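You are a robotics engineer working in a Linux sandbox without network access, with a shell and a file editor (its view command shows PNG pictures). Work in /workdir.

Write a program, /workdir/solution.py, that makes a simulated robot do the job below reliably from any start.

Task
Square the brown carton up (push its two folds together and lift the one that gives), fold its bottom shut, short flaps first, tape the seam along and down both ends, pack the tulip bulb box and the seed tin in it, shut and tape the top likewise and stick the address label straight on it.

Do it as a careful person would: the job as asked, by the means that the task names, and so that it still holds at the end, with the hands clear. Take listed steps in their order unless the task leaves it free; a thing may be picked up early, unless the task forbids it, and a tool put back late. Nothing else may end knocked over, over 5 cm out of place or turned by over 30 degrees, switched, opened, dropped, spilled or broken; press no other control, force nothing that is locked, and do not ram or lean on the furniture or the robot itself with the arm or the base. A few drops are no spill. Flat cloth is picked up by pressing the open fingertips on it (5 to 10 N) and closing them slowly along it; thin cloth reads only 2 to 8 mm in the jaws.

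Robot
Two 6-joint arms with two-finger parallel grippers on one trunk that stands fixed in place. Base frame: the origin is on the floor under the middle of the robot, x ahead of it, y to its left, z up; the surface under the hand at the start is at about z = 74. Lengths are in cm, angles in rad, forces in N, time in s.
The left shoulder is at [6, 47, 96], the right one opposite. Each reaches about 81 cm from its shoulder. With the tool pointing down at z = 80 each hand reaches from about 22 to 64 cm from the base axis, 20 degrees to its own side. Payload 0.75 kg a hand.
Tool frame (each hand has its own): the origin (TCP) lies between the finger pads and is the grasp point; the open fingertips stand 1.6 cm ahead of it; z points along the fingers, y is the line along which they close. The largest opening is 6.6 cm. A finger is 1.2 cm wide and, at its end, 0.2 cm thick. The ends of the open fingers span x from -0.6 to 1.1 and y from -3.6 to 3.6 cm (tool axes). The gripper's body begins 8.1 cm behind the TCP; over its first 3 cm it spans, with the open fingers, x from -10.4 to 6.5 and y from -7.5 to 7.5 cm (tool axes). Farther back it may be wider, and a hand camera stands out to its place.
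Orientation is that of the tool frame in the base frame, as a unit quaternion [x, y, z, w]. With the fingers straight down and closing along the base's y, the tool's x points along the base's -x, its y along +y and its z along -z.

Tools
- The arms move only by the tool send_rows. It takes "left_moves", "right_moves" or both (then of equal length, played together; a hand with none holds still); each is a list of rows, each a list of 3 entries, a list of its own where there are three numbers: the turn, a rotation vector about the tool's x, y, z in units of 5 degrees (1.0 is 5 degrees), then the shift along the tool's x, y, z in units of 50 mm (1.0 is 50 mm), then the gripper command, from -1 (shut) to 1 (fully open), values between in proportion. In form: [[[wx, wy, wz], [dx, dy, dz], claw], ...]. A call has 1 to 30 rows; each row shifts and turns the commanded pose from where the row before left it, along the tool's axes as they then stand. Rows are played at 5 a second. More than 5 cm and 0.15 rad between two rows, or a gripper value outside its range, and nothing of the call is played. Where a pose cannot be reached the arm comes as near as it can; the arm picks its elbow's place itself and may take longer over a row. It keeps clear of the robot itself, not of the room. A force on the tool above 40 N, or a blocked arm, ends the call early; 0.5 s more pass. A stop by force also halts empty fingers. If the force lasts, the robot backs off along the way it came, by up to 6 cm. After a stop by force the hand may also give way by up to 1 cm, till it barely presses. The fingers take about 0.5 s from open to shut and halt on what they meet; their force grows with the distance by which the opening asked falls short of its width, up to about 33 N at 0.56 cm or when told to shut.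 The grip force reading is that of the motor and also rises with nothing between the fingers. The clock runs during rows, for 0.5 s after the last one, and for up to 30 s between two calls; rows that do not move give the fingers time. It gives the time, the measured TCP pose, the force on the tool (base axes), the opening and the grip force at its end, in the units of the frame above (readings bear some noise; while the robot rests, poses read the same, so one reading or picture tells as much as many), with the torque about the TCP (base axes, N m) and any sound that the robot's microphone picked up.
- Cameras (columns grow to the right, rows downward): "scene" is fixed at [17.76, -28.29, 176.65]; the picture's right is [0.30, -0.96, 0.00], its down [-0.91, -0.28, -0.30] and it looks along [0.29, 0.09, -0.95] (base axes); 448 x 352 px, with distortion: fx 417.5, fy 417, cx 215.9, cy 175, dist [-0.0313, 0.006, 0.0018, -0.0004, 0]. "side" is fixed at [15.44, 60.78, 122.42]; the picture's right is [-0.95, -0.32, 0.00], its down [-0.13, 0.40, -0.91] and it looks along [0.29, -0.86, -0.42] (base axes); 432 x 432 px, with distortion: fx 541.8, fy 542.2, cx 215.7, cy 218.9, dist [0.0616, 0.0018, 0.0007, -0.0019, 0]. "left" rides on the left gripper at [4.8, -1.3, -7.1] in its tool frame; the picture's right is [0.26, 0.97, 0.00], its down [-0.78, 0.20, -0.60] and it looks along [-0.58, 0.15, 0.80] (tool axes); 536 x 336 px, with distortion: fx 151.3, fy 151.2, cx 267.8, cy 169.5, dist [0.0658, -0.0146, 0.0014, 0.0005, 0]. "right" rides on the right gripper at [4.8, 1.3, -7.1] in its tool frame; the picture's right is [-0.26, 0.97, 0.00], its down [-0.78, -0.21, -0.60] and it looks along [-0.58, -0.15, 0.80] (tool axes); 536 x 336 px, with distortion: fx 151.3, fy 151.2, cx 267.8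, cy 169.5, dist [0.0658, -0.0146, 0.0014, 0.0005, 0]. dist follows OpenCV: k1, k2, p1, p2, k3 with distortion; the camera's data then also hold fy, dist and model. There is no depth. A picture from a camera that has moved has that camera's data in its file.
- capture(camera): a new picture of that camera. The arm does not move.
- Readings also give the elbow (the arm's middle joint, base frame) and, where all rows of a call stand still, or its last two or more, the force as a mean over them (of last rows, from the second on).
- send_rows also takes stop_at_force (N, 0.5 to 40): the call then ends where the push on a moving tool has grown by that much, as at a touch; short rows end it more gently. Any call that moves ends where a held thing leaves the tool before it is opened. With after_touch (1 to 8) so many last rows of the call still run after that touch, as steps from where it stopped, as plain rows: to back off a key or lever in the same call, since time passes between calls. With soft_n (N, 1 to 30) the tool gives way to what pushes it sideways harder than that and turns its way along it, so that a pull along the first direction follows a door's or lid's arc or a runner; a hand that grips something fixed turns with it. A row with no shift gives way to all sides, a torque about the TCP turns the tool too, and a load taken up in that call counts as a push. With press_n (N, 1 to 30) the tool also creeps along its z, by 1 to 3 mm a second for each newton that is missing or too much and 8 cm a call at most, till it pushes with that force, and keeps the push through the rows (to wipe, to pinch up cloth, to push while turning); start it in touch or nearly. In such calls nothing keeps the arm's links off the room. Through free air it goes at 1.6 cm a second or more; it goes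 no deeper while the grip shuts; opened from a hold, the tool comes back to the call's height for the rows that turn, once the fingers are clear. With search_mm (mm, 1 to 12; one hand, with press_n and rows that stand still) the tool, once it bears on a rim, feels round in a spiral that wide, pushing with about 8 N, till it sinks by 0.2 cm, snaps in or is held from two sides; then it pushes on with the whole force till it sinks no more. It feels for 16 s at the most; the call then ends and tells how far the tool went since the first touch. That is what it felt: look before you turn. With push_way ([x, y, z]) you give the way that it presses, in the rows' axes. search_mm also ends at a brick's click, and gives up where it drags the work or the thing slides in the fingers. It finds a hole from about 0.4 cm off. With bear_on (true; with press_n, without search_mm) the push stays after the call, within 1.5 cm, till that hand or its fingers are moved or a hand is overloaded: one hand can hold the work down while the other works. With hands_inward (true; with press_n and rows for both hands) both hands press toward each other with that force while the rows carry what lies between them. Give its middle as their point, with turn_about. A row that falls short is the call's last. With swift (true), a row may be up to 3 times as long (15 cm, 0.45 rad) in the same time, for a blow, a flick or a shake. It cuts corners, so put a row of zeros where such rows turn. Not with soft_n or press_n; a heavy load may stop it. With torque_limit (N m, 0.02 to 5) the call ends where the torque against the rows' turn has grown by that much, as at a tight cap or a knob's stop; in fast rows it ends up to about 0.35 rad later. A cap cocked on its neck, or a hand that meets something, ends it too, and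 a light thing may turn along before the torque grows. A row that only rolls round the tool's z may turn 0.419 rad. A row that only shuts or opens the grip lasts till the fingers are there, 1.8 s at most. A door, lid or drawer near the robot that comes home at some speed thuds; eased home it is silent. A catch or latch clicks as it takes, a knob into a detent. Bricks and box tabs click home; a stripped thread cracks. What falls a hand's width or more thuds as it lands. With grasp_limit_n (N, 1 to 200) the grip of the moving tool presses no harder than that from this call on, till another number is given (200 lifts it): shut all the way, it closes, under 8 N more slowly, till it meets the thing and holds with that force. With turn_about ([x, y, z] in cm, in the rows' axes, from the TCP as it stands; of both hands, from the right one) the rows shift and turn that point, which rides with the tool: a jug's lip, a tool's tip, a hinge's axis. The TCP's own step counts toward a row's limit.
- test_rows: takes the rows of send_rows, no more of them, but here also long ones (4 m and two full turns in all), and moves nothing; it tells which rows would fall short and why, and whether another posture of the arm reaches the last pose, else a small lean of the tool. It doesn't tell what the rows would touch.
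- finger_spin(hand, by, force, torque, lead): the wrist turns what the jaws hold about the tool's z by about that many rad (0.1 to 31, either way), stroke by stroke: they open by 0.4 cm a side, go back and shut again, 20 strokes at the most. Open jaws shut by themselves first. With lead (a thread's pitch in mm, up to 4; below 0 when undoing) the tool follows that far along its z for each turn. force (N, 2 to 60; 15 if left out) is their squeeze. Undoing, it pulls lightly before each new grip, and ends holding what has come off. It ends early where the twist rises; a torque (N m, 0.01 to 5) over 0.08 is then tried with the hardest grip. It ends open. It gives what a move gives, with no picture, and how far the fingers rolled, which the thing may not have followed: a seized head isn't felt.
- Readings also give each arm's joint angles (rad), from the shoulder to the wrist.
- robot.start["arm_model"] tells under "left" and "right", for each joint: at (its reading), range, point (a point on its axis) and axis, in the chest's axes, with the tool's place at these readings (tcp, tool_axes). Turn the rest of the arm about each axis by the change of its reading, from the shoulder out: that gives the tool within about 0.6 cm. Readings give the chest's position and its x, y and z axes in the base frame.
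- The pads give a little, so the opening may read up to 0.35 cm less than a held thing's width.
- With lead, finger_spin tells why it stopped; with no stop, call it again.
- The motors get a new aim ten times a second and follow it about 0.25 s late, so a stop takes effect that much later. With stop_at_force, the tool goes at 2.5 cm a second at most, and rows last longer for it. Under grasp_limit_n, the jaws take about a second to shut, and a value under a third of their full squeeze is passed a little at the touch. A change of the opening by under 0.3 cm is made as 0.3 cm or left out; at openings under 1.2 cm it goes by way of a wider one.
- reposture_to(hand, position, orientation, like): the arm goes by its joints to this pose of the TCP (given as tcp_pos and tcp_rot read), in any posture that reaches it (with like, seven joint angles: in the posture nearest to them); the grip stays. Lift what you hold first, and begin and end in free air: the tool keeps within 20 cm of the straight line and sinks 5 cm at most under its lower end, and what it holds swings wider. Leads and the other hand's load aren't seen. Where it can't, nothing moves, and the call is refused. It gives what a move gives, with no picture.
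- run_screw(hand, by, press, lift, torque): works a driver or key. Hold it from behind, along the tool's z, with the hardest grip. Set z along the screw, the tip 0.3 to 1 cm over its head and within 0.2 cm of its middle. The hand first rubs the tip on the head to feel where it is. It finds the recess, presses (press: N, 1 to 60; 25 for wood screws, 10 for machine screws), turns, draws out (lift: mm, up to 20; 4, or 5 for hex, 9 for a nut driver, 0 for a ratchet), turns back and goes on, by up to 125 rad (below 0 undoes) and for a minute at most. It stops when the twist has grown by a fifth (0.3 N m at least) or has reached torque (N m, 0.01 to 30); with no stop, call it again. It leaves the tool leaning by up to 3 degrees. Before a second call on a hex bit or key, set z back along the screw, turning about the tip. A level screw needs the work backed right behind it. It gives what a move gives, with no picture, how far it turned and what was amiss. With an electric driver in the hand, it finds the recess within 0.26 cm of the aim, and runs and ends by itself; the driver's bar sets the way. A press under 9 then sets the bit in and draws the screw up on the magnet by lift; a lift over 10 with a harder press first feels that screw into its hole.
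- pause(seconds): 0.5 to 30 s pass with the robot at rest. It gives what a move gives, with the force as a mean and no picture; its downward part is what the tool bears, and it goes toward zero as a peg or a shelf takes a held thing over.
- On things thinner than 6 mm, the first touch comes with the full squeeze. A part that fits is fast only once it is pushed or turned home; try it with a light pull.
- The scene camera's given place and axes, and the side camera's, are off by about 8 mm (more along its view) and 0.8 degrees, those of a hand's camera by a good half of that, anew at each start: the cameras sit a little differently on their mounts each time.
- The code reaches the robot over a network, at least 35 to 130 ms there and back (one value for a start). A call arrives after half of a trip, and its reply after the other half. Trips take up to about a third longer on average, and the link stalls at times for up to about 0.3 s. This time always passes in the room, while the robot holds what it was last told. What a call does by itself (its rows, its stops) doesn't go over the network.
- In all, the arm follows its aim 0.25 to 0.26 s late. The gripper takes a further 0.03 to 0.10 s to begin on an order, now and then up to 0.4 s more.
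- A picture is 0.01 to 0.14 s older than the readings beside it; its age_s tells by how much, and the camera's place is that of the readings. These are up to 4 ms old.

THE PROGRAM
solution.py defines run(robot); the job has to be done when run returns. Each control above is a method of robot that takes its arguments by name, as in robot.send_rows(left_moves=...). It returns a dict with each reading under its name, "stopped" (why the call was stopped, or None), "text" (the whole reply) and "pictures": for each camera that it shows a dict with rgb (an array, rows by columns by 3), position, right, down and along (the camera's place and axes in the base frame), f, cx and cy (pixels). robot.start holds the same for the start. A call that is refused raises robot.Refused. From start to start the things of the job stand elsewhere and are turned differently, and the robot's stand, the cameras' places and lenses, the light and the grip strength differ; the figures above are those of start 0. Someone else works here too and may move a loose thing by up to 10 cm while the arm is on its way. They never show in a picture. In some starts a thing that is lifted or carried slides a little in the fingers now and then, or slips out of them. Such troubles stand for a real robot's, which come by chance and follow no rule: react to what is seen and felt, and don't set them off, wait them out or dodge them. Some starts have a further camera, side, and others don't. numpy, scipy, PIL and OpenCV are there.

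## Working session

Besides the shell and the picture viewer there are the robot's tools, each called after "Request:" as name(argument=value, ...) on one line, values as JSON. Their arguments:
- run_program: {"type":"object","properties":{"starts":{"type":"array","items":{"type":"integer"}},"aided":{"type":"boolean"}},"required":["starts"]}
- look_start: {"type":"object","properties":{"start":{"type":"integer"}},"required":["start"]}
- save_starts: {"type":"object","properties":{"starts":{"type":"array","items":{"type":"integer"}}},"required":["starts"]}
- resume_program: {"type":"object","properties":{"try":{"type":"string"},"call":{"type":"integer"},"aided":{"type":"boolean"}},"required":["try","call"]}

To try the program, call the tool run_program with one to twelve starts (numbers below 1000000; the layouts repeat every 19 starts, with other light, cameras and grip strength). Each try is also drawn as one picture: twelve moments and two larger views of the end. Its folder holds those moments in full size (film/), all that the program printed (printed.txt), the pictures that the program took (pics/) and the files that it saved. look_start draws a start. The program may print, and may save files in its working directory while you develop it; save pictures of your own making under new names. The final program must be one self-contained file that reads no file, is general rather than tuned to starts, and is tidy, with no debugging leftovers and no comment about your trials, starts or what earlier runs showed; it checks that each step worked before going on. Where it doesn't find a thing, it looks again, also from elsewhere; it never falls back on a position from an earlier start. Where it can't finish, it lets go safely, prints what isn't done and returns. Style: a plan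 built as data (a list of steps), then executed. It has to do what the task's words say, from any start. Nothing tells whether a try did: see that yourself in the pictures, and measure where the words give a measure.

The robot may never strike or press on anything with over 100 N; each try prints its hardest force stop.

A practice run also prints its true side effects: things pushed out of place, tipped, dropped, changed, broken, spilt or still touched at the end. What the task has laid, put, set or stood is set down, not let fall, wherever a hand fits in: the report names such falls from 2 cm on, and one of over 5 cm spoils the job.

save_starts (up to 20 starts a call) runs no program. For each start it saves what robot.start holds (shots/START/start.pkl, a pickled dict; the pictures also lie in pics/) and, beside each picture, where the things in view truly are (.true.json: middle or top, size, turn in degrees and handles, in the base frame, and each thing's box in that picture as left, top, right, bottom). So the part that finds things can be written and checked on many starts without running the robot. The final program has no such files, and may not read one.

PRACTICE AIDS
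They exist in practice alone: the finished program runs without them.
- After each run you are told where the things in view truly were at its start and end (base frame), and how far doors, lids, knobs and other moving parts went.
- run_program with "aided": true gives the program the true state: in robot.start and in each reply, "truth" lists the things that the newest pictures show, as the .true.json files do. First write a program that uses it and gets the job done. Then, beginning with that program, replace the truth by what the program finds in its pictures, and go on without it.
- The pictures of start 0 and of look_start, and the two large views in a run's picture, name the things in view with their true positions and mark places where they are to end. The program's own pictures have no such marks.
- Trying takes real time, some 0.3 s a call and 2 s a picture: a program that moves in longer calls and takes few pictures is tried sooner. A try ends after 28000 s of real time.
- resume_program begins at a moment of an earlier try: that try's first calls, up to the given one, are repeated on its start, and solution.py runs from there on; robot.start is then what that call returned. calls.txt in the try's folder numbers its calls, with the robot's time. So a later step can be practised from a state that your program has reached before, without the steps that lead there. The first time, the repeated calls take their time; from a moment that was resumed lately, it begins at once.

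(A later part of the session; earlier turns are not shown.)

```bash
cd /workdir && cat src/65_tape* 
```

```text
# ---------------------------------------------------------------- taping

def take_gun(job):
    """Pinch the handle from above, lift it so that the gun swings down in the pinch, and show it to the cameras."""
    rig, gun, hanging = job.rig, job.gun, held_pose(*HELD)

    def hand(s, z, pitch=90, az=0):
        return Pose(gun.at(1 + s, 0, 1 + z), aim(gun.yaw + az, pitch))

    def way(az):
        return [hand(0, 20), hand(0, 0), hand(2, 14, 85, 0.3 * az), hand(6, 24, 65, az), hand(8, 28, 35, az),
                hand(9, 32, 8, az), *[with_gun(hanging, job.box, *stage) for stage in ((26, 10, -30, -4), (18, 3, -10, -6))]]

    outward = azimuth(gun.p - SHOULDER["right"])
    path = best_way(rig.right, (way(wrap(outward + off - gun.yaw)) for off in (45, 55, 35, 70)))
    rig.right.grip = 1
    rig.fly(right=path)
    rig.move(right=hand(0, 3))
    rig.settle("right")
    rig.move(right=path[1], step=1)
    rig.jaws(rows=5, limit=200, right=-1)
    if not 1.8 < rig.right.width < 2.8:
        raise Trouble("the fingers missed the tape gun's handle")
    rig.move(right=path[2:6], step=2.5, push={"right": 2 * Z})
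    rig.right.push = 0 * Z
    job.hold_gun(hanging)
    rig.move(right=path[6:], step=2.5, hold=2)
    job.find_gun_in_hand()


def with_gun(held, box, s, z, lean, t=0):
    """The TCP pose with the roller's middle at a point over the seam; the gun leans back by lean."""
    gun = box.R @ turn(Y, -lean) @ np.column_stack([-Z, -X, Y])
    R = gun @ held.R.T
    return Pose(box.at(s, t, z) - gun @ ROLLER - R @ held.p, R)


def at_roller(job, *stage):
    return with_gun(job.held, job.box, *stage)


def roller_place(job):
    pose = job.rig.right.pose
    return job.box.local(pose.p + pose.R @ job.rig.right.lever)


def lay_tape(job):
    """One strip: up the left end, along the seam, down the right end, and cut."""
    rig, box = job.rig, job.box
    wall, top = LONG + CARD / 2 + ROLLER_RADIUS, CARD / 2 + ROLLER_RADIUS
    side = 0.0

    def roll(s, z, lean, push, step=0.7, **options):
        """Move the roller, keeping it over the seam; tell whether tape was heard to unwind."""
        nonlocal side
        rips = rig.heard.count("rip")
        rig.move(right=at_roller(job, s, z, lean, side), step=step, push={"right": box.way(push[0], 0, push[1])}, **options)
        side = np.clip(side - 0.6 * roller_place(job)[1], -2, 2)
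        job.trace("roller")
        return rig.heard.count("rip") > rips

    rig.move(step=2.5, right=[at_roller(job, *stage) for stage in (
        (20, 7, -30, -5), (8, 6, -15, -8), (-12, 5, -8, -8), (-15.5, 3, -5, -6), (-15.5, -2, 0, -2), (-15, -5, 0))])
    rig.settle("right", within=0.2)
    roll(-wall - 0.5, -5.1, -3, (0, 0))
    rig.heard = ""
    roll(-wall + 2, -5.1, -3, (3.8, 0), hold=2)
    for z in (-3.5, -1.5):
        roll(-wall + 2, z, -3, (3.8, 0))
    roll(-wall + 0.6, -0.3, -3, (1.5, 0))
    roll(-wall + 0.6, top + 0.3, -3, (0.5, 0))
    roll(-9.3, top + 0.3, -3, (0.5, 0))
    force = 6.5
    roll(-9, top, -3, (0.5, -force), hold=1)
    shift_hold(rig, "left", beside_seam(box), 12, grip=-1)
    for s in np.linspace(-6, 8.4, 6):
        if not roll(s, top, np.interp(s, (-9, -4, 8.5), (-3, -8, -38)), (0, -force)):
            force = min(force + 2, 11)
    roll(wall + 1, top, -60, (0, 0))
    roll(wall + 1.2, -3.2, -80, (0, 0), step=1)
    for z in (-3.2, -3.9, -4.6):
        roll(wall, z, -84, (-5, 0))
    rig.heard = ""
    for lean in (-50, -42, -35, -28):
        roll(wall, -5.3, lean, (-4, 0), step=1.5)
        if "snap" in rig.heard:
            break
    rig.move(right=at_roller(job, wall + 8, -3, lean), step=1.5, push={"right": 0 * Z})
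    rig.move(left=[shifted(rig.left.target, by) for by in (3 * Z, box.way(-10, 8, 14))], push={"left": 0 * Z})
    job.holding = False
    rig.park("left")


def return_gun(job):
    """Stand the gun on its nose and lower the handle till it lies as it lay."""
    rig, gun = job.rig, job.places["gun"]
    slant = deg(np.arctan2(job.held.R[0, 0], job.held.R[2, 0]))
    reach = (NOSE - job.held.R[:, 0] @ (PINCH * Z - job.held.p)) * X

    def hand(dip, pitch, az, up=0):
        pinch = gun.at(NOSE) + (up + 0.8 * sin(dip)) * Z - aim(gun.yaw + az, dip - 90) @ reach
        R = aim(gun.yaw + az, pitch)
        return Pose(pinch - PINCH * R[:, 2], R)

    def way(pitch, az):
        return [shifted(rig.right.target, 10 * Z), *[hand(55, 55 - slant, az, up) for up in (10, 2)],
                *[hand(dip, np.interp(dip, (0, 55), (pitch, 55 - slant)), np.interp(dip, (0, 30), (0.3 * az, az)))
                  for dip in range(55, -1, -11)]]

    path = best_way(rig.right, (way(pitch, az) for az in (0, 15, 30) for pitch in (70, 52, 90)), onward=True)
    rig.move(right=path[:3], step=2.5)
    rig.settle("right", within=0.3)
    job.trace("gun")
    rig.right.lever = rig.right.heft = np.zeros(3)
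    rig.move(right=path[3:], step=1.5)
    job.trace("gun")
    rig.jaws(rows=4, right=0.6)
    job.held = None
    rig.move(right=shifted(rig.right.target, 14 * Z))
    rig.park("right")
```

```bash
cd /workdir && cat src/10_geometry.py src/20_rig.py
```

```text
"""Pack a carton with two soft arms: square it, shut and tape it, fill it, label it.

Lengths are in cm, forces in N; angles are in degrees wherever a pose is written down.
"""
import re
from collections import namedtuple
from functools import cache, cached_property
from itertools import product

import cv2
import numpy as np
from scipy import ndimage
from scipy.optimize import least_squares
from scipy.spatial import ConvexHull
from scipy.spatial.transform import Rotation

# ---------------------------------------------------------------- geometry

X, Y, Z = np.eye(3)
rad, deg, norm = np.radians, np.degrees, np.linalg.norm
HANDS = ("left", "right")
TABLE = 74.0
STAND_FRONT, STAND_TOP = 17.8, 84.2  # of the robot's own stand, with the gap that the robot keeps from it
FINGERTIP = 1.6  # how far the fingertips stand ahead of the TCP

Pose = namedtuple("Pose", "p R")


class Trouble(Exception):
    """A step did not work."""


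class Stopped(Trouble):
    """The robot ended a move early."""


def vec(*values):
    return np.array(values, float)


def unit(v):
    return np.asarray(v, float) / norm(v)


def skew(v):
    return np.cross(np.eye(3), v)


def rot(rotvec):
    return cv2.Rodrigues(np.asarray(rotvec, float))[0]


def rotvec(R):
    return Rotation.from_matrix(R).as_rotvec()


def turn(axis, degrees):
    return rot(rad(degrees) * axis)


def sin(degrees):
    return np.sin(rad(degrees))


def cos(degrees):
    return np.cos(rad(degrees))


def heading(azimuth):
    return vec(cos(azimuth), sin(azimuth), 0)


def azimuth(v):
    return deg(np.arctan2(v[1], v[0]))


def wrap(angle, period=360.0):
    return (angle + period / 2) % period - period / 2


def aim(az, pitch, roll=0.0):
    """Tool pointing along az, pitch below level; at roll 0 the jaws close level, bulky side up."""
    return turn(Z, az) @ turn(Y, 90 + pitch) @ turn(Z, roll)


def frame(z, x):
    z = unit(z)
    x = unit(x - z * (x @ z))
    return np.column_stack([x, np.cross(z, x), z])


def tip(p, R):
    """The TCP pose that puts the middle of the fingertips at p."""
    return Pose(p - FINGERTIP * R[:, 2], R)


def tip_of(pose):
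    return pose.p + FINGERTIP * pose.R[:, 2]


def shifted(pose, by):
    return Pose(pose.p + by, pose.R)


def between(a, b, s):
    return Pose(a.p + s * (b.p - a.p), a.R @ rot(s * rotvec(a.R.T @ b.R)))


def gap(a, b):
    """Distance (cm) and angle (rad) between two poses."""
    return norm(b.p - a.p), norm(rotvec(a.R.T @ b.R))


class Place:
    """A level frame: s runs along its yaw, t to the left of that, z up."""

    def __init__(self, p, yaw):
        self.p, self.yaw, self.R = vec(*p), yaw, turn(Z, yaw)

    def way(self, s=0, t=0, z=0):
        return self.R @ vec(s, t, z)

    def at(self, s=0, t=0, z=0):
        return self.p + self.way(s, t, z)

    def moved(self, s=0, t=0, z=0, yaw=0):
        return Place(self.at(s, t, z), self.yaw + yaw)

    def toward(self, other, share):
        return Place(self.p + share * (other.p - self.p), self.yaw + share * wrap(other.yaw - self.yaw))

    def local(self, points):
        return (points - self.p) @ self.R

    def world(self, points):
        return points @ self.R.T + self.p

    def pose(self, pose):
        return Pose(self.world(pose.p), self.R @ pose.R)

    def tool(self, s, t, z, az, pitch, roll=0):
        """The TCP pose with the fingertips at a point of this frame, aimed in this frame."""
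        return tip(self.at(s, t, z), aim(self.yaw + az, pitch, roll))


# ---------------------------------------------------------------- kinematics

SHOULDER = {"left": vec(6, 47, 96), "right": vec(6, -47, 96)}
JOINT_SIGN = {"left": vec(-1, 1, 1, -1, 1, -1), "right": np.ones(6)}
JOINT_LOW = vec(-3.054, -1.815, 0.35, -3.054, -1.832, -3.054)
JOINT_HIGH = vec(3.054, 1.221, 3.106, 3.054, 2.199, 3.054)
UPPER_ARM, FOREARM, HAND = vec(5.955, 0, 30), 30.0, 20.0
STIFFNESS = vec(43, 265, 227, 10.4, 37.1, 10.4)  # N m / rad
FRICTION = rad(vec(0.1, 0.75, 0.55, 0.2, 0.25, 0.2))  # how far a joint rests short of its aim
SAG = rad(vec(0, 0.9, 0.5, 0, 0, 0))


def chain(hand, q):
    """The tool's pose and each joint's point and axis."""
    p, R, joints = SHOULDER[hand], np.eye(3), []
    links = (0 * X, UPPER_ARM, FOREARM * X, 0 * X, 0 * X, HAND * X)
    for axis, angle, link in zip((Z, Y, Y, X, Y, X), q - vec(0, 0, np.pi / 2, 0, 0, 0), links):
        joints.append((p, R @ axis))
        R = R @ rot(angle * axis)
        p = p + R @ link
    return Pose(p, R @ turn(Y, 90)), joints


def forward(hand, q):
    return chain(hand, q)[0]


def jacobian(hand, q):
    pose, joints = chain(hand, q)
    return np.column_stack([np.r_[skew(axis) @ (pose.p - p), axis] for p, axis in joints])


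def postures(hand, pose):
    """Both sets of joint angles that give this pose, or nearly; none if it is well out of reach."""
    w = pose.p - HAND * pose.R[:, 2] - SHOULDER[hand]
    upper, bend, d = norm(UPPER_ARM), np.arctan2(UPPER_ARM[0], UPPER_ARM[2]), norm(w)
    if not 8 < d < upper + FOREARM + 1.5:
        return []
    d = min(d, upper + FOREARM - 1e-6)
    q0 = np.arctan2(w[1], w[0])
    q1 = np.arctan2(norm(w[:2]), w[2]) - np.arccos((upper**2 + d**2 - FOREARM**2) / (2 * upper * d)) - bend
    q2 = np.pi + bend - np.arccos((upper**2 + FOREARM**2 - d**2) / (2 * upper * FOREARM))
    M = (rot(q0 * Z) @ rot((q1 + q2 - np.pi / 2) * Y)).T @ pose.R @ turn(Y, -90)
    q3, q4, q5 = np.arctan2(M[1, 0], -M[2, 0]), np.arccos(np.clip(M[0, 0], -1, 1)), np.arctan2(M[0, 1], M[0, 2])
    flip = wrap(vec(q3, q5) + np.pi, 2 * np.pi)
    return [vec(q0, q1, q2, q3, q4, q5), vec(q0, q1, q2, flip[0], -q4, flip[1])]


def inverse(hand, pose, near):
    """The joint angles for this pose that follow on from near, or None."""
    found = [near + wrap(q - near, 2 * np.pi) for q in postures(hand, pose)]
    return min(found, key=lambda q: np.abs(q - near).sum(), default=None)


def raised(hand, q, height=106):
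    """The posture with the shoulder lifted till the hand is high above all things."""
    pose = forward(hand, q)
    lift = (height - tip_of(pose)[2]) / norm((pose.p - SHOULDER[hand])[:2])
    return q - vec(0, np.clip(lift, 0, min(0.7, q[1] - JOINT_LOW[1] - 0.1)), 0, 0, 0, 0)


def room(q):
    """How far (rad) the nearest joint limit is, or the straight wrist, where the arm loses an axis."""
    return -9.0 if q is None else min((q - JOINT_LOW).min(), (JOINT_HIGH - q).min(), abs(q[4]) - 0.1)


# ---------------------------------------------------------------- moving the arms

PARK = {"left": vec(-0.35, -0.85, 2.25, 0, 1.55, -0.35), "right": vec(-0.8, -0.75, 2.15, 0, 1.55, -0.8)}


class Arm:
    """One arm: what calibration found out about it, and what it was last told."""

    lever = np.zeros(3)  # where the push acts, in the tool's frame
    heft = np.zeros(3)  # weight times lever of what is held, in the tool's frame

    def __init__(self, hand, reading):
        self.hand = hand
        self.offset = np.zeros(6)  # true joint angles less their readings
        self.base = np.zeros(3)  # shift of the whole arm
        self.mount = np.zeros(6)  # shift and turn of its camera, in the camera's axes
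        self.grip = 1.0
        self.push = np.zeros(3)  # force that the tool is to exert
        self.adrift = True  # in a posture that straight moves may not get out of
        self.restart(reading)

    def restart(self, reading):
        """Take up from where the arm has come to rest."""
        self.read(reading)
        self.goal, self.sent = self.q.copy(), forward(self.hand, self.q)
        self.drag, self.trim = np.zeros(6), np.zeros(6)

    def read(self, reading):
        self.q = np.delete(reading[self.hand + "_joint angles"], 2) * JOINT_SIGN[self.hand]
        self.force = vec(*reading[self.hand + "_ft_force"])
        self.width = reading[self.hand + "_gripper_width"]

    def true(self, q):
        return shifted(forward(self.hand, q + self.offset), self.base)

    @property
    def pose(self):
        return self.true(self.q)

    @property
    def target(self):
        return self.true(self.goal)

    @property
    def parked(self):
        return np.abs(self.goal - PARK[self.hand]).max() < 0.05

    def solve(self, pose, near):
        q = inverse(self.hand, shifted(pose, -self.base), near + self.offset)
        return None if q is None else q - self.offset

    def leeway(self, q, path):
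        """The least room to the joint limits along a path begun in posture q."""
        least = room(q)
        for a, b in zip(path, path[1:]):
            count = int(max(vec(*gap(a, b)) / (3, 0.1))) + 1
            for i in range(1, count + 1):
                before, q = q, self.solve(between(a, b, i / count), q)
                if q is None:
                    return -9.0
                least = min(least, room(q), 0.6 - np.abs(q - before).max())
        return least

    def posture(self, path):
        """The leeway and joint angles of the best posture to begin a path in."""
        options = [q - self.offset for q in postures(self.hand, shifted(path[0], -self.base))]
        rated = [(self.leeway(q, path), q) for q in options]
        return max(rated, key=lambda r: min(r[0], 0.15) - 0.01 * np.abs(r[1] - self.goal).sum(), default=(-9.0, None))

    def order(self, goal):
        """The pose to command so that the joints get to goal, given friction and the push."""
        self.drag = np.clip(self.drag + (goal - self.goal) / FRICTION.clip(rad(0.2)), -1, 1)
        self.goal = goal
        p, R = forward(self.hand, goal)
        wrench = np.r_[self.push, skew(R @ self.lever) @ self.push + skew(R @ self.heft) @ Z]
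        give = jacobian(self.hand, goal).T @ wrench / 100 / STIFFNESS
        give[0] = np.clip(give[0], *vec(-4, 4) / norm(p - SHOULDER[self.hand]))  # more would count as a blocked arm
        q = goal - SAG + FRICTION * self.drag + self.trim + give
        return forward(self.hand, np.clip(q, JOINT_LOW + 0.005, JOINT_HIGH - 0.005))

    def row(self, pose, grip):
        before = self.sent
        self.sent = pose = between(before, pose, 1 / max(1, *vec(*gap(before, pose)) / (4.95, 0.149)))
        spin, shift = rotvec(before.R.T @ pose.R), before.R.T @ (pose.p - before.p)
        return [(spin / rad(5)).tolist(), (shift / 5).tolist(), float(np.clip(grip, -1, 1))]


class Rig:
    """Moves both arms through true poses."""

    def __init__(self, robot):
        self.robot = robot
        self.arms = {hand: Arm(hand, robot.start) for hand in HANDS}
        self.left, self.right = self.arms.values()
        self.heard, self.moves = "", 0

    def note(self, reading, hands):
        self.moves += 1
        self.heard += " ".join(re.findall(r"heard: (.*)", reading["text"])) + " "
        for arm in self.arms.values():
            arm.read(reading)
        if reading["stopped"]:
            for hand in hands:
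                self.arms[hand].restart(reading)
            raise Stopped(reading["stopped"])

    def send(self, orders, **options):
        """Command equally long lists of (pose, grip); take up again after a row that fell a little short."""
        done, count, misses = 0, min(map(len, orders.values())), 0
        while done < count:
            batch = {hand: orders[hand][done:done + 30] for hand in orders}
            moves = {hand + "_moves": [self.arms[hand].row(*order) for order in batch[hand]] for hand in batch}
            reading = self.robot.send_rows(**moves, **options)
            self.note(reading, batch)
            short = re.findall(r"(left|right) hand out of reach.*?row (\d+)", reading["text"])
            played = min([int(row) for _, row in short] + [30, count - done])
            for hand in batch if short else ():
                self.arms[hand].sent = batch[hand][played - 1][0]
            for hand, _ in short:
                self.arms[hand].sent, self.arms[hand].adrift = forward(hand, self.arms[hand].q), True
            done, misses = done + played, misses + bool(short)
            if misses > 4 or any(gap(self.arms[hand].sent, batch[hand][played - 1][0])[0] > 4 for hand, _ in short):
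                for arm in map(self.arms.get, batch):
                    arm.goal = arm.q.copy()
                raise Stopped(f"the {short[0][0]} hand fell short")

    def play(self, tracks, hold=0, push=None, grip=None, **options):
        """Play equally long lists of joint angles, changing over to the given pushes and grips on the way."""
        arms = [self.arms[hand] for hand in tracks]
        orders, count = {arm.hand: [(arm.sent, arm.grip)] for arm in arms}, len(tracks[arms[0].hand])
        for i in range(count):
            for arm in arms:
                arm.push = arm.push + ((push or {}).get(arm.hand, arm.push) - arm.push) / (count - i)
                arm.grip = arm.grip + ((grip or {}).get(arm.hand, arm.grip) - arm.grip) / (count - i)
            stride = max(np.abs(tracks[arm.hand][i] - arm.goal).max() for arm in arms)
            legs = [(orders[arm.hand][-1][0], arm.order(tracks[arm.hand][i])) for arm in arms]
            parts = int(max(stride / 0.25, *[max(vec(*gap(*leg)) / (4.9, 0.147)) for leg in legs])) + 1
            for arm, leg in zip(arms, legs):
                orders[arm.hand] += [(between(*leg, (k + 1) / parts), arm.grip) for k in range(parts)]
        self.send({hand: rows[1:] + rows[-1:] * hold for hand, rows in orders.items()}, **options)

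    def move(self, step=3.0, swing=0.11, left=None, right=None, **options):
        """Go straight through a pose or list of poses, by step cm and swing rad a row at most."""
        paths = {hand: [self.arms[hand].target] + ([path] if isinstance(path, Pose) else list(path))
                 for hand, path in zip(HANDS, (left, right)) if path is not None}
        tracks = {hand: [self.arms[hand].goal] for hand in paths}
        for i in range(min(map(len, paths.values())) - 1):
            count = int(max(max(vec(*gap(*path[i:i + 2])) / (step, swing)) for path in paths.values()) + 0.999)
            for hand, path in paths.items():
                for k in range(max(count, 1)):
                    q = self.arms[hand].solve(between(*path[i:i + 2], (k + 1) / max(count, 1)), tracks[hand][-1])
                    if room(q) < -0.16:
                        raise Trouble(f"the {hand} hand cannot reach {path[i + 1].p.round()}")
                    tracks[hand].append(q)
        self.play({hand: track[1:] for hand, track in tracks.items()}, **options)

    def swing(self, **goals):
        """Go by the joints to these angles."""
        tracks = {}
        for hand, q in goals.items():
            arm = self.arms[hand]
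            arm.trim = np.zeros(6)
            if arm.adrift or q[4] * arm.goal[4] < 0:
                self.reposture(arm, q)
            else:
                tracks[hand] = (arm.goal, q)
        if tracks:
            count = 1
            for hand, (a, b) in tracks.items():
                way = [forward(hand, q) for q in np.linspace(a, b, 9)]
                need = [8 * max(vec(*gap(*leg)) / (4.4, 0.135)) for leg in zip(way, way[1:])]
                count = max(count, int(max(*need, np.abs(b - a).max() / 0.2)) + 1)
            self.play({hand: np.linspace(a, b, count + 1)[1:] for hand, (a, b) in tracks.items()})

    def reposture(self, arm, q):
        arm.sent = arm.order(q)
        try:
            reading = self.robot.reposture_to(
                hand=arm.hand, position=arm.sent.p.tolist(),
                orientation=Rotation.from_matrix(arm.sent.R).as_quat().tolist(),
                like=np.insert(q * JOINT_SIGN[arm.hand], 2, 0).tolist())
        except self.robot.Refused as refusal:
            arm.restart(self.robot.pause(seconds=0.5))
            raise Trouble(f"the {arm.hand} arm cannot change its posture: {refusal}") from None
        arm.adrift = False
        self.note(reading, [arm.hand])

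    def fly(self, **paths):
        """Go by the joints to the first pose of each path, in a posture that can follow the rest."""
        goals = {}
        for hand, path in paths.items():
            path = [path] if isinstance(path, Pose) else list(path)
            leeway, goals[hand] = self.arms[hand].posture(path)
            if leeway < -0.16:
                raise Trouble(f"the {hand} hand cannot work at {path[0].p.round()}")
        self.vault(**goals)

    def vault(self, **goals):
        """Go to these joint angles by way of a safe height."""
        for stage in ({hand: raised(hand, self.arms[hand].goal) for hand in goals},
                      {hand: raised(hand, q) for hand, q in goals.items()}, goals):
            self.swing(**{hand: q for hand, q in stage.items() if np.abs(q - self.arms[hand].goal).max() > 0.03})

    def park(self, *hands):
        self.vault(**{hand: PARK[hand] for hand in hands or HANDS})

    def touch(self, hand, goal, force=5):
        """Feel the way toward goal; tell whether the tool met something."""
        try:
            self.move(step=0.25, stop_at_force=force, **{hand: goal})
        except Stopped:
            return True
        return False

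    def stay(self, *hands, rows=1, **options):
        self.play({hand: [self.arms[hand].goal] * rows for hand in hands}, **options)

    def press(self, rows=2, **pushes):
        self.stay(*pushes, rows=rows, push=pushes)

    def jaws(self, rows=3, limit=None, **grips):
        for hand, grip in grips.items():
            self.arms[hand].grip = grip
        self.stay(*grips, rows=rows, **({} if limit is None else {"grasp_limit_n": limit}))

    def settle(self, *hands, within=0.15, tries=3):
        """In free air, take out what friction has left of the last move."""
        for _ in range(tries):
            off = [hand for hand in hands if gap(self.arms[hand].pose, self.arms[hand].target)[0] > within]
            if not off:
                return
            for arm in map(self.arms.get, off):
                error = arm.goal - arm.q
                way = np.where(np.abs(error) > rad(0.08), np.sign(error), 0)
                arm.drag = np.where(way != 0, way, arm.drag)
                arm.trim = np.clip(arm.trim + 0.8 * error * np.abs(way), -rad(1.5), rad(1.5))
            self.stay(*off, rows=2)
```

```bash
cd /workdir && cat src/60_close.py src/45_job.py src/85_steps.py
```

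```text
# ---------------------------------------------------------------- folding an end shut

def grip_for(width):
    return width / 3.3 - 1


def beside_flap(angle, radius, off):
    """How far inward and up from its crease a point lies that is off the outside of a bent flap."""
    return radius * sin(angle) - off * cos(angle), radius * cos(angle) + off * sin(angle)


def at_short_flap(box, side, angle, az, pitch, off=0.4, up=0):
    inward, z = beside_flap(angle, np.interp(angle, (30, 75, 135, 160), (6.3, 4.0, 3.5, 3.3)), off)
    return box.tool(side * (LONG - inward), 0, z - 0.4 + up, 90 + 90 * side + az, pitch, 90 * side)


def at_far_flap(box, angle, off=0.5, back=0):
    inward, z = beside_flap(angle, np.interp(angle, (30, 90), (6.2, 5.5)), off)
    pose = box.tool(-5.2 - back, WIDE - inward, z, -27, 26, -13)
    return shifted(pose, 3.4 * pose.R[:, 1])


def across_seam(box):
    return box.tool(5, 0, 0.4, -35, 28)


def beside_seam(box):
    return box.tool(1, 5.7, 0.4, -42, 28)


def crease_short_flaps(job):
    """Fold both short flaps in at once, so that the pushes cancel, and let them spring back."""
    rig, box = job.rig, job.box

    def both(*stages):
        return {hand: [at_short_flap(box, side, angle, 0, 60, off, up) for angle, off, up in stages]
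                for hand, side in zip(HANDS, (-1, 1))}

    rig.left.grip = rig.right.grip = -1
    rig.fly(**both((0, 3, 8), (0, 2, 0), (105, 0.4, 0)))
    rig.move(**both((0, 2, 0)))
    rig.settle(*HANDS)
    rig.move(step=1, hold=3, **both(*[(angle, 0.4, 0) for angle in range(0, 106, 15)]))
    rig.move(step=2, **both((60, 1, 0), (40, 2.5, 2), (0, 4, 10)))


def pin_short_flaps(job):
    """Overbend the right short flap, hold the left one, and wedge the right fingers between their tips."""
    rig, box = job.rig, job.box

    def left(angle, off=0.4, up=0):
        return at_short_flap(box, -1, angle, -25, np.interp(angle, (45, 100), (20, 25)), off, up)

    def right(angle, off=0.4, up=0):
        return at_short_flap(box, 1, angle, 0, np.interp(angle, (110, 150), (60, 78)), off, up)

    def wedge(z, roll=-90, s=0):
        return box.tool(s, -2.7, z, 180, 90, roll)

    over = [wedge(9, 90, 5), wedge(9, 0, 5), wedge(9, -90, 5), wedge(5), wedge(2)]
    rig.left.grip = rig.right.grip = -1
    rig.fly(left=[left(45, 1, 8), left(100)], right=[right(45, 1, 10), right(150), *over, wedge(-2)])
    rig.move(left=left(45, 1, 1), right=right(45, 1, 1))
    rig.settle(*HANDS, within=0.25)
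    angles = range(60, 151, 15)
    rig.move(step=1, hold=15, push={"left": -4 * Z},
             left=[left(min(angle, 100)) for angle in angles], right=[right(angle) for angle in angles])
    rig.move(left=left(80), push={"left": -2 * Z})
    rig.move(right=[right(120), right(90, 1.5), right(70, 2, 1), *over], swing=0.14)
    rig.settle("right")
    rig.move(right=wedge(-0.6), step=1)
    rig.settle("right")
    rig.jaws(right=grip_for(3.6))
    for width in np.arange(3.92, 6.6, 0.32):
        before = rig.right.width
        rig.jaws(rows=1, right=grip_for(width))
        if rig.right.width - before < 0.17:
            break
    width = rig.right.width
    rig.jaws(rows=1, right=grip_for(width - 0.35))
    rig.jaws(rows=1, right=grip_for(width + 0.08))
    rig.move(right=wedge(-2.2), step=0.5, hold=1, push={"right": -3 * Z})
    rig.move(left=[left(80, 1.2), shifted(left(80, 1.7), box.way(-8))], push={"left": 0 * Z})


def fold_far_flap(job):
    """One left finger folds the far long flap; the other then hooks the far wall."""
    rig, box = job.rig, job.box
    rig.move(left=[at_far_flap(box, 0, off, back) for off, back in ((2.5, 12), (2.5, 3), (2, 0))], grip={"left": 1})
    rig.settle("left")
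    rig.move(left=at_far_flap(box, 0))
    for angle in (20, 45, 70, 90):
        rig.move(left=at_far_flap(box, angle), step=0.7, push={"left": -4.5 * box.way(0, cos(angle), sin(angle))})
    rig.press(left=-7 * Z)
    rig.jaws(rows=2, right=-0.5)
    rig.move(right=[shifted(rig.right.target, box.way(*by)) for by in ((0, 0, 2), (0, -0.5, 5), (8, 0, 14))],
             step=1.5, push={"right": 0 * Z})


def fold_near_flap(job):
    rig, box = job.rig, job.box

    def right(angle, off=0.4):
        inward, z = beside_flap(angle, np.interp(angle, (10, 90), (6.5, 4.5)), off)
        return box.tool(0, inward + 3.3 - WIDE, z, 180, 55)

    rig.right.grip = 1
    rig.fly(right=[shifted(right(0, 2), box.way(2, 0, 10)), right(0, 2), right(90)])
    rig.move(right=right(0, 2))
    rig.settle("right")
    rig.move(right=right(0))
    hook = rig.left.target
    for angle in (20, 45, 70, 90):
        rig.move(left=hook, right=right(angle), step=0.7,
                 push={"left": box.way(0, -4 * cos(angle), -7), "right": 4 * box.way(0, cos(angle), -sin(angle))})
    rig.press(right=-9 * Z)


def shift_hold(rig, hand, pose, force, grip=1):
    """Lift a hand off the carton and press it down again at pose."""
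    rig.press(rows=1, **{hand: 0 * Z})
    rig.move(grip={hand: grip}, **{hand: [shifted(rig.arms[hand].target, 2.5 * Z), shifted(pose, 2.2 * Z)]})
    rig.settle(hand, within=0.25)
    rig.move(step=1, **{hand: pose})
    rig.press(rows=3, **{hand: -force * Z})


def hand_over_flaps(job):
    """Hand over hand, till the left fingers hold both flaps near the right end."""
    rig, box = job.rig, job.box
    shift_hold(rig, "left", box.tool(-6, 0, 0.4, -25, 26), 10)
    shift_hold(rig, "right", box.tool(9.5, 0, 0.4, 180, 50), 8)
    shift_hold(rig, "left", across_seam(box), 12)
    rig.move(right=[shifted(rig.right.target, box.way(*by)) for by in ((0, 0, 2), (8, 0, 14))], push={"right": 0 * Z})


# ---------------------------------------------------------------- finding the things

LOOKOUT = {"left": tip(vec(24, 14, 108), aim(-25, 78)), "right": tip(vec(26, -38, 108), aim(0, 78))}
ALL_ROUND = range(-180, 180, 10)
OPEN, CREASED, SHUT = (0, 0, 0, 0), (0, 0, 53, 53), (90, 90, 90, 90)  # angles of an end's flaps
HELD = 45, 0, 0.2, 0.5, 0, 0  # how the gun mostly hangs in the pinch


def held_pose(angle, along, across, up, roll, yaw):
    """The gun in the tool's frame, swung by angle from the fingers' line."""
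    R = turn(Y, angle - 90) @ rot(rad(vec(roll, 0, yaw)))
    return Pose(R @ vec(along, across, up), R)


class Job:
    """The robot and what is known of the things on its table."""

    def __init__(self, robot):
        self.rig = Rig(robot)
        self.eyes = Eyes(self.rig)
        self.attempt = 0  # of the step at hand
        self.table = self.leaflet = self.label = self.gun = None
        self.flat, self.angle = None, 0  # the lying carton's left fold, and how far it is raised
        self.box = None  # the middle of the standing carton's upper creases
        self.held = None  # the gun in the right hand
        self.holding = False  # whether the left hand holds the flaps down
        self.items = {}
        self.places = {}  # where the carton is to be for each stage, and where the gun belongs
        self.label_grip = None  # azimuth and pitch of the fingers that hold the label

    def views(self, lookouts=HANDS):
        """The scene camera's picture, then those of the hands, raised over the table."""
        yield self.eyes.look()
        for hand in lookouts:
            self.rig.fly(**{hand: LOOKOUT[hand]})
            self.rig.stay(hand, rows=2)
            picture = self.eyes.look(hand)
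            self.rig.park(hand)
            yield picture

    def find(self, name, seek, needed, lookouts=HANDS):
        for picture in self.views(lookouts):
            place, extras, match = seek(picture)
            self.report(name, place, extras, match, picture)
            if match >= needed:
                return place, extras
        raise Trouble(f"the {name} is not to be seen")

    def fixtures(self):
        return [STAND, *self.leaflet, *feeder_blocks(self.label), *gun_blocks(self.gun)]

    def find_table(self):
        """The table's outline, and the leaflet that leans at its back."""
        picture, grid = self.eyes.look(), floor_grid()
        wood = morph(morph(is_green(picture.sample(picture.log, grid)), cv2.MORPH_CLOSE, 3), cv2.MORPH_OPEN, 7)
        if wood.sum() * CELL**2 < 1500:
            raise Trouble("the table is not to be seen")
        self.table = ConvexHull(grid[wood, :2]).equations
        pale = (picture.sample(picture.shades["pale"], grid) > 0) & (self.inland(grid) > 0)
        for block in feeder_blocks(self.label):
            pale &= block.distance(grid, level=True) > 5
        sheet, self.leaflet = largest(morph(pale, cv2.MORPH_CLOSE, 3)), []
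        if sheet.sum() * CELL**2 > 130:
            middle, (s, t), yaw = cv2.minAreaRect(grid[sheet, :2].astype(np.float32))
            self.leaflet = [Block(Place(vec(*middle, TABLE) + 0.5 * z * X, yaw), both_ways(s / 2), both_ways(t / 2), (0, z + 4))
                            for z in (0, 4, 8, 12)]

    def inland(self, points):
        """How far within the table's outline points lie."""
        return -(points[..., :2] @ self.table[:, :2].T + self.table[:, 2]).max(-1)

    def find_label(self):
        self.label, _ = self.find("label", lambda picture: locate(
            [picture], label_shape, search(picture, feeder_shape(), LABEL_LEVEL, ALL_ROUND)), 0.65)

    def find_gun(self):
        self.gun, _ = self.find("tape gun", lambda picture: locate(
            [picture], gun_shape, search(picture, gun_shape()[:2], GUN_LEVEL, ALL_ROUND)), 0.55, ["right"])

    def seek_item(self, picture, item):
        near = [(block, 7) for block in self.leaflet] + [(block, 1) for block in feeder_blocks(self.label)]
        near += [(item_block(TULIPS, self.items[TULIPS]), 1)] if item == TIN else []

        def barred(points):
            return np.any([self.inland(points) < -1, *[block.distance(points, level=True) < by for block, by in near]], 0)

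        guesses = [search(picture, item_shape(item), TABLE, range(0, 180, 10) if item.oblong else [0], barred)]
        guesses += [self.items[item]] if item in self.items else []
        return max((locate([picture], lambda: item_shape(item), guess) for guess in guesses), key=lambda found: found[2])

    def find_item(self, item):
        self.items[item], _ = self.find(item.name, lambda picture: self.seek_item(picture, item), 0.7)
        return self.items[item]

    def confirm_item(self, item):
        """Make sure, from the left hand just over it, that an item is still where it was seen."""
        picture, place = self.eyes.look("left"), self.items[item]
        seen, _, match = locate([picture], lambda: item_shape(item), place)
        self.report(item.name, seen, (), match, picture)
        if match < 0.3 or norm(seen.p - place.p) > 0.9 or item.oblong and abs(seen.yaw - place.yaw) > 8:
            raise Trouble(f"the {item.name} has been moved")

    def find_lying_carton(self):
        """From one side, raised walls can look like a shifted carton; so a fit near what is expected counts for more."""
        angles = (2,) if self.angle < 8 else (2, 15, 23, 33, 48, 68, 87, 105)

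        def merit(found):
            place, (angle,), match = found
            return match - (min(0.03 * norm(place.p - self.flat.p) + 0.003 * abs(angle - self.angle), 0.15) if self.flat else 0)

        def seek(picture):
            return max((locate([picture], tube_shape, search(picture, tube_shape(angle), TABLE, range(-135, -39, 5)),
                               [angle], (3, 3, 10, min(angle / 2, 6))) for angle in angles), key=merit)

        self.flat, (self.angle,) = self.find("lying carton", seek, 0.6)

    def find_box(self, near, flaps, lookouts=HANDS):
        """Look for the standing carton near a place, then all over; give its shear."""
        level, shut = near.p[2], flaps == SHUT
        spread = 2, 2, 8, 4 if flaps == OPEN and level == ON_FLAPS else 1, *[0.1 if shut else 3] * 4, 0.4, 0.4
        top = [("card", cuboid(both_ways(LONG), both_ways(WIDE), 0))]

        def seek(picture):
            guesses = near, search(picture, top, level, near.yaw + np.arange(-60, 61, 10))
            return max((locate([picture], lambda *x: box_shape(level, *x), guess, (0, *flaps, 0, 0), spread)
                        for guess in guesses), key=lambda found: found[2])

        self.box, extras = self.find("standing carton", seek, 0.45 if shut else 0.28, lookouts)
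        return extras[0]

    def find_gun_in_hand(self):
        """See how far the gun has swung in the pinch, from above and from between the left fingers."""
        tool, pictures = self.rig.right.pose, [self.eyes.look(), self.eyes.look("left")]
        shape = gun_shape() + [("card", cuboid((21, 24.3), (-2.2, -2), (-2.4, 2.4)))]

        def model(x):
            held = held_pose(*x)
            return [(shade, (corners @ held.R.T + held.p) @ tool.R.T + tool.p) for shade, corners in shape]

        x, match = max((fit(pictures, model, vec(angle, *HELD[1:]), (8, 0.5, 0.2, 0.3, 1.5, 1.5))
                        for angle in range(20, 70, 8)), key=lambda found: found[1])
        self.report("held", None, x, match, pictures[0])
        if match < 0.12:
            raise Trouble("the tape gun is not to be seen in the hand")
        self.hold_gun(held_pose(*x))

    def hold_gun(self, held):
        self.held = held
        self.rig.right.lever, self.rig.right.heft = held.p + held.R @ ROLLER, held.R @ GUN_HEFT


# ---------------------------------------------------------------- the steps and their checks

def expect(condition, complaint):
    if not condition:
        raise Trouble(complaint)


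def calibrate(job):
    job.rig.park()
    views = job.eyes.survey("left") + job.eyes.survey("right")
    expect(len(views) > 5, "the hand cameras did not make out the table")
    misfit = job.eyes.calibrate(views)
    job.trace("misfit", misfit)
    for hand in HANDS:
        expect(sum(view[0] == hand and m < 60 for view, m in zip(views, misfit)) > 3, f"the {hand} views disagree")


def take_stock(job):
    job.find_label()
    job.find_table()
    job.find_gun()
    job.find_lying_carton()
    for item in (TULIPS, TIN):
        job.find_item(item)
    job.places = {"flat": lying_place(job), "on flaps": standing_place(job, ON_FLAPS, 67.5),
                  "upright": standing_place(job, ON_BOTTOM, 60), "gun": job.gun}
    job.trace("places")


def clear_way(job, item):
    room = working_room(job)
    if item_strain(job, item, job.find_item(item), room) > 0.1:
        move_item(job, item, waiting_place(job, item, room))
        expect(item_strain(job, item, job.find_item(item), room) < 1, f"the {item.name} is still in the way")


def place_carton(job):
    def off():
        return max(norm(job.flat.at(s) - goal.at(s)) for s in (0, FLAT))

    def good():
        return off() < 1.5 or off() < 4 and lying_strain(job, job.flat) < lying_strain(job, goal) + 1 + 2 * job.attempt

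    goal = job.places["flat"]
    job.find_lying_carton()
    if not good():
        slide_carton(job, goal)
        job.find_lying_carton()
        expect(good(), "the flat carton did not come along")


def open_carton(job):
    job.find_lying_carton()
    if job.angle < 12:
        place_carton(job)
        crack_carton(job, 66, (92, 88), 13 + 2 * job.attempt)
        job.find_lying_carton()
    expect(job.angle >= 12, "the fold did not give")


def square_carton(job):
    job.find_lying_carton()
    overbend_carton(job, best_shift(job, job.flat, lying_needs()[-1], pinch_needs(85))[1])
    job.find_lying_carton()
    expect(72 < job.angle < 105, "the carton is not square")


def raise_carton(job):
    job.find_lying_carton()
    goal, top = job.places["on flaps"], top_wall(job.flat, job.angle)

    def dislike(way):
        leeway = job.rig.right.posture(to_near_flap(top, *way) + standing_up(top, goal, *way))[0]
        return needs[way].strain(job, job.flat) + way[0] / 10 + abs(way[1]) / 50 + shortfall(20 * (leeway - 0.1))

    needs = pinch_needs(job.angle)
    job.trace("pinch", min(needs, key=dislike))
    stand_carton(job, goal, *min(needs, key=dislike))
    job.find_box(job.box, OPEN)


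def fold_short_flaps(job):
    job.find_box(job.box, OPEN)
    crease_short_flaps(job)
    job.rig.park()
    job.find_box(job.box, CREASED)


def fold_long_flaps(job):
    pin_short_flaps(job)
    job.trace("box")
    fold_far_flap(job)
    job.trace("box")
    fold_near_flap(job)
    job.trace("box")
    hand_over_flaps(job)
    job.holding = True
    job.rig.park("right")
    job.find_box(job.box, SHUT, lookouts=())


def fetch_gun(job):
    job.find_gun()
    take_gun(job)


def tape_seam(job):
    lay_tape(job)


def put_gun_back(job):
    return_gun(job)
    job.find_gun()
    job.find_box(job.box, SHUT)


def turn_carton(job):
    turn_over(job)
    job.find_box(job.box, OPEN)


def pack_item(job, item, spot, turns):
    job.find_box(job.box, OPEN)
    job.find_item(item)
    pack(job, item, spot, turns)


def clear_feeder(job):
    job.find_label()
    goal = labelling_place(job)
    job.trace("az", goal.p - job.box.p)
    if norm(goal.p - job.box.p) > 0:
        shift_carton(job, goal)
        job.find_box(goal, SHUT)
        expect(norm(goal.p - job.box.p) < 2, "the carton did not come along")


def label_carton(job):
    job.find_label()
    grips = label_grips(job)
    take_label(job, *min(grips, key=lambda grip: label_strain(job.box, *grips[grip])))
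    job.trace("az", job.label_grip)
    stick_label(job)


Step = namedtuple("Step", "what action details tries", defaults=((), 1))

PLAN = [
    Step("calibrate the arms", calibrate, tries=2),
    Step("find the things", take_stock, tries=2),
    Step("stand the tulip bulb box out of the way", clear_way, (TULIPS,), 4),
    Step("stand the seed tin out of the way", clear_way, (TIN,), 4),
    Step("slide the flat carton to where there is room", place_carton, tries=3),
    Step("push the folds together and lift one", open_carton, tries=4),
    Step("square the carton up", square_carton, tries=2),
    Step("stand the carton bottom up", raise_carton),
    Step("fold the bottom's short flaps", fold_short_flaps),
    Step("fold the bottom's long flaps", fold_long_flaps),
    Step("take the tape gun", fetch_gun, tries=4),
    Step("tape the bottom", tape_seam),
    Step("put the tape gun back", put_gun_back),
    Step("turn the carton over", turn_carton),
    Step("pack the tulip bulb box", pack_item, (TULIPS, 0.2, (90, -90)), 3),
    Step("pack the seed tin", pack_item, (TIN, -5.9, (160, -160)), 3),
    Step("fold the top's short flaps", fold_short_flaps),
    Step("fold the top's long flaps", fold_long_flaps),
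    Step("take the tape gun again", fetch_gun, tries=4),
    Step("tape the top", tape_seam),
    Step("put the tape gun back again", put_gun_back),
    Step("make room at the label feeder", clear_feeder, tries=2),
    Step("stick the label on", label_carton),
]


def let_go(job, hands):
    """Stop pushing, lay the gun down, open the fingers and take the hands clear."""
    rig = job.rig
    for hand in hands:
        rig.arms[hand].push = np.zeros(3)
    if job.held and rig.right.width > 1.5:
        return_gun(job)
    job.held, rig.right.lever, rig.right.heft = None, np.zeros(3), np.zeros(3)
    rig.jaws(**{hand: 1 for hand in hands})
    rig.park(*hands)


def carry_out(job, step):
    for job.attempt in range(step.tries):
        try:
            step.action(job, *step.details)
            return True
        except Trouble as trouble:
            print(f"Trouble with '{step.what}': {trouble}")
        let_go(job, HANDS[job.holding:])
    let_go(job, HANDS)
    return False


def run(robot):
    job = Job(robot)
    for done, step in enumerate(PLAN):
        if not carry_out(job, step):
            print("Not done:", "; ".join(step.what for step in PLAN[done:]))
            return
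    print("The carton is packed, taped and labelled.")
```

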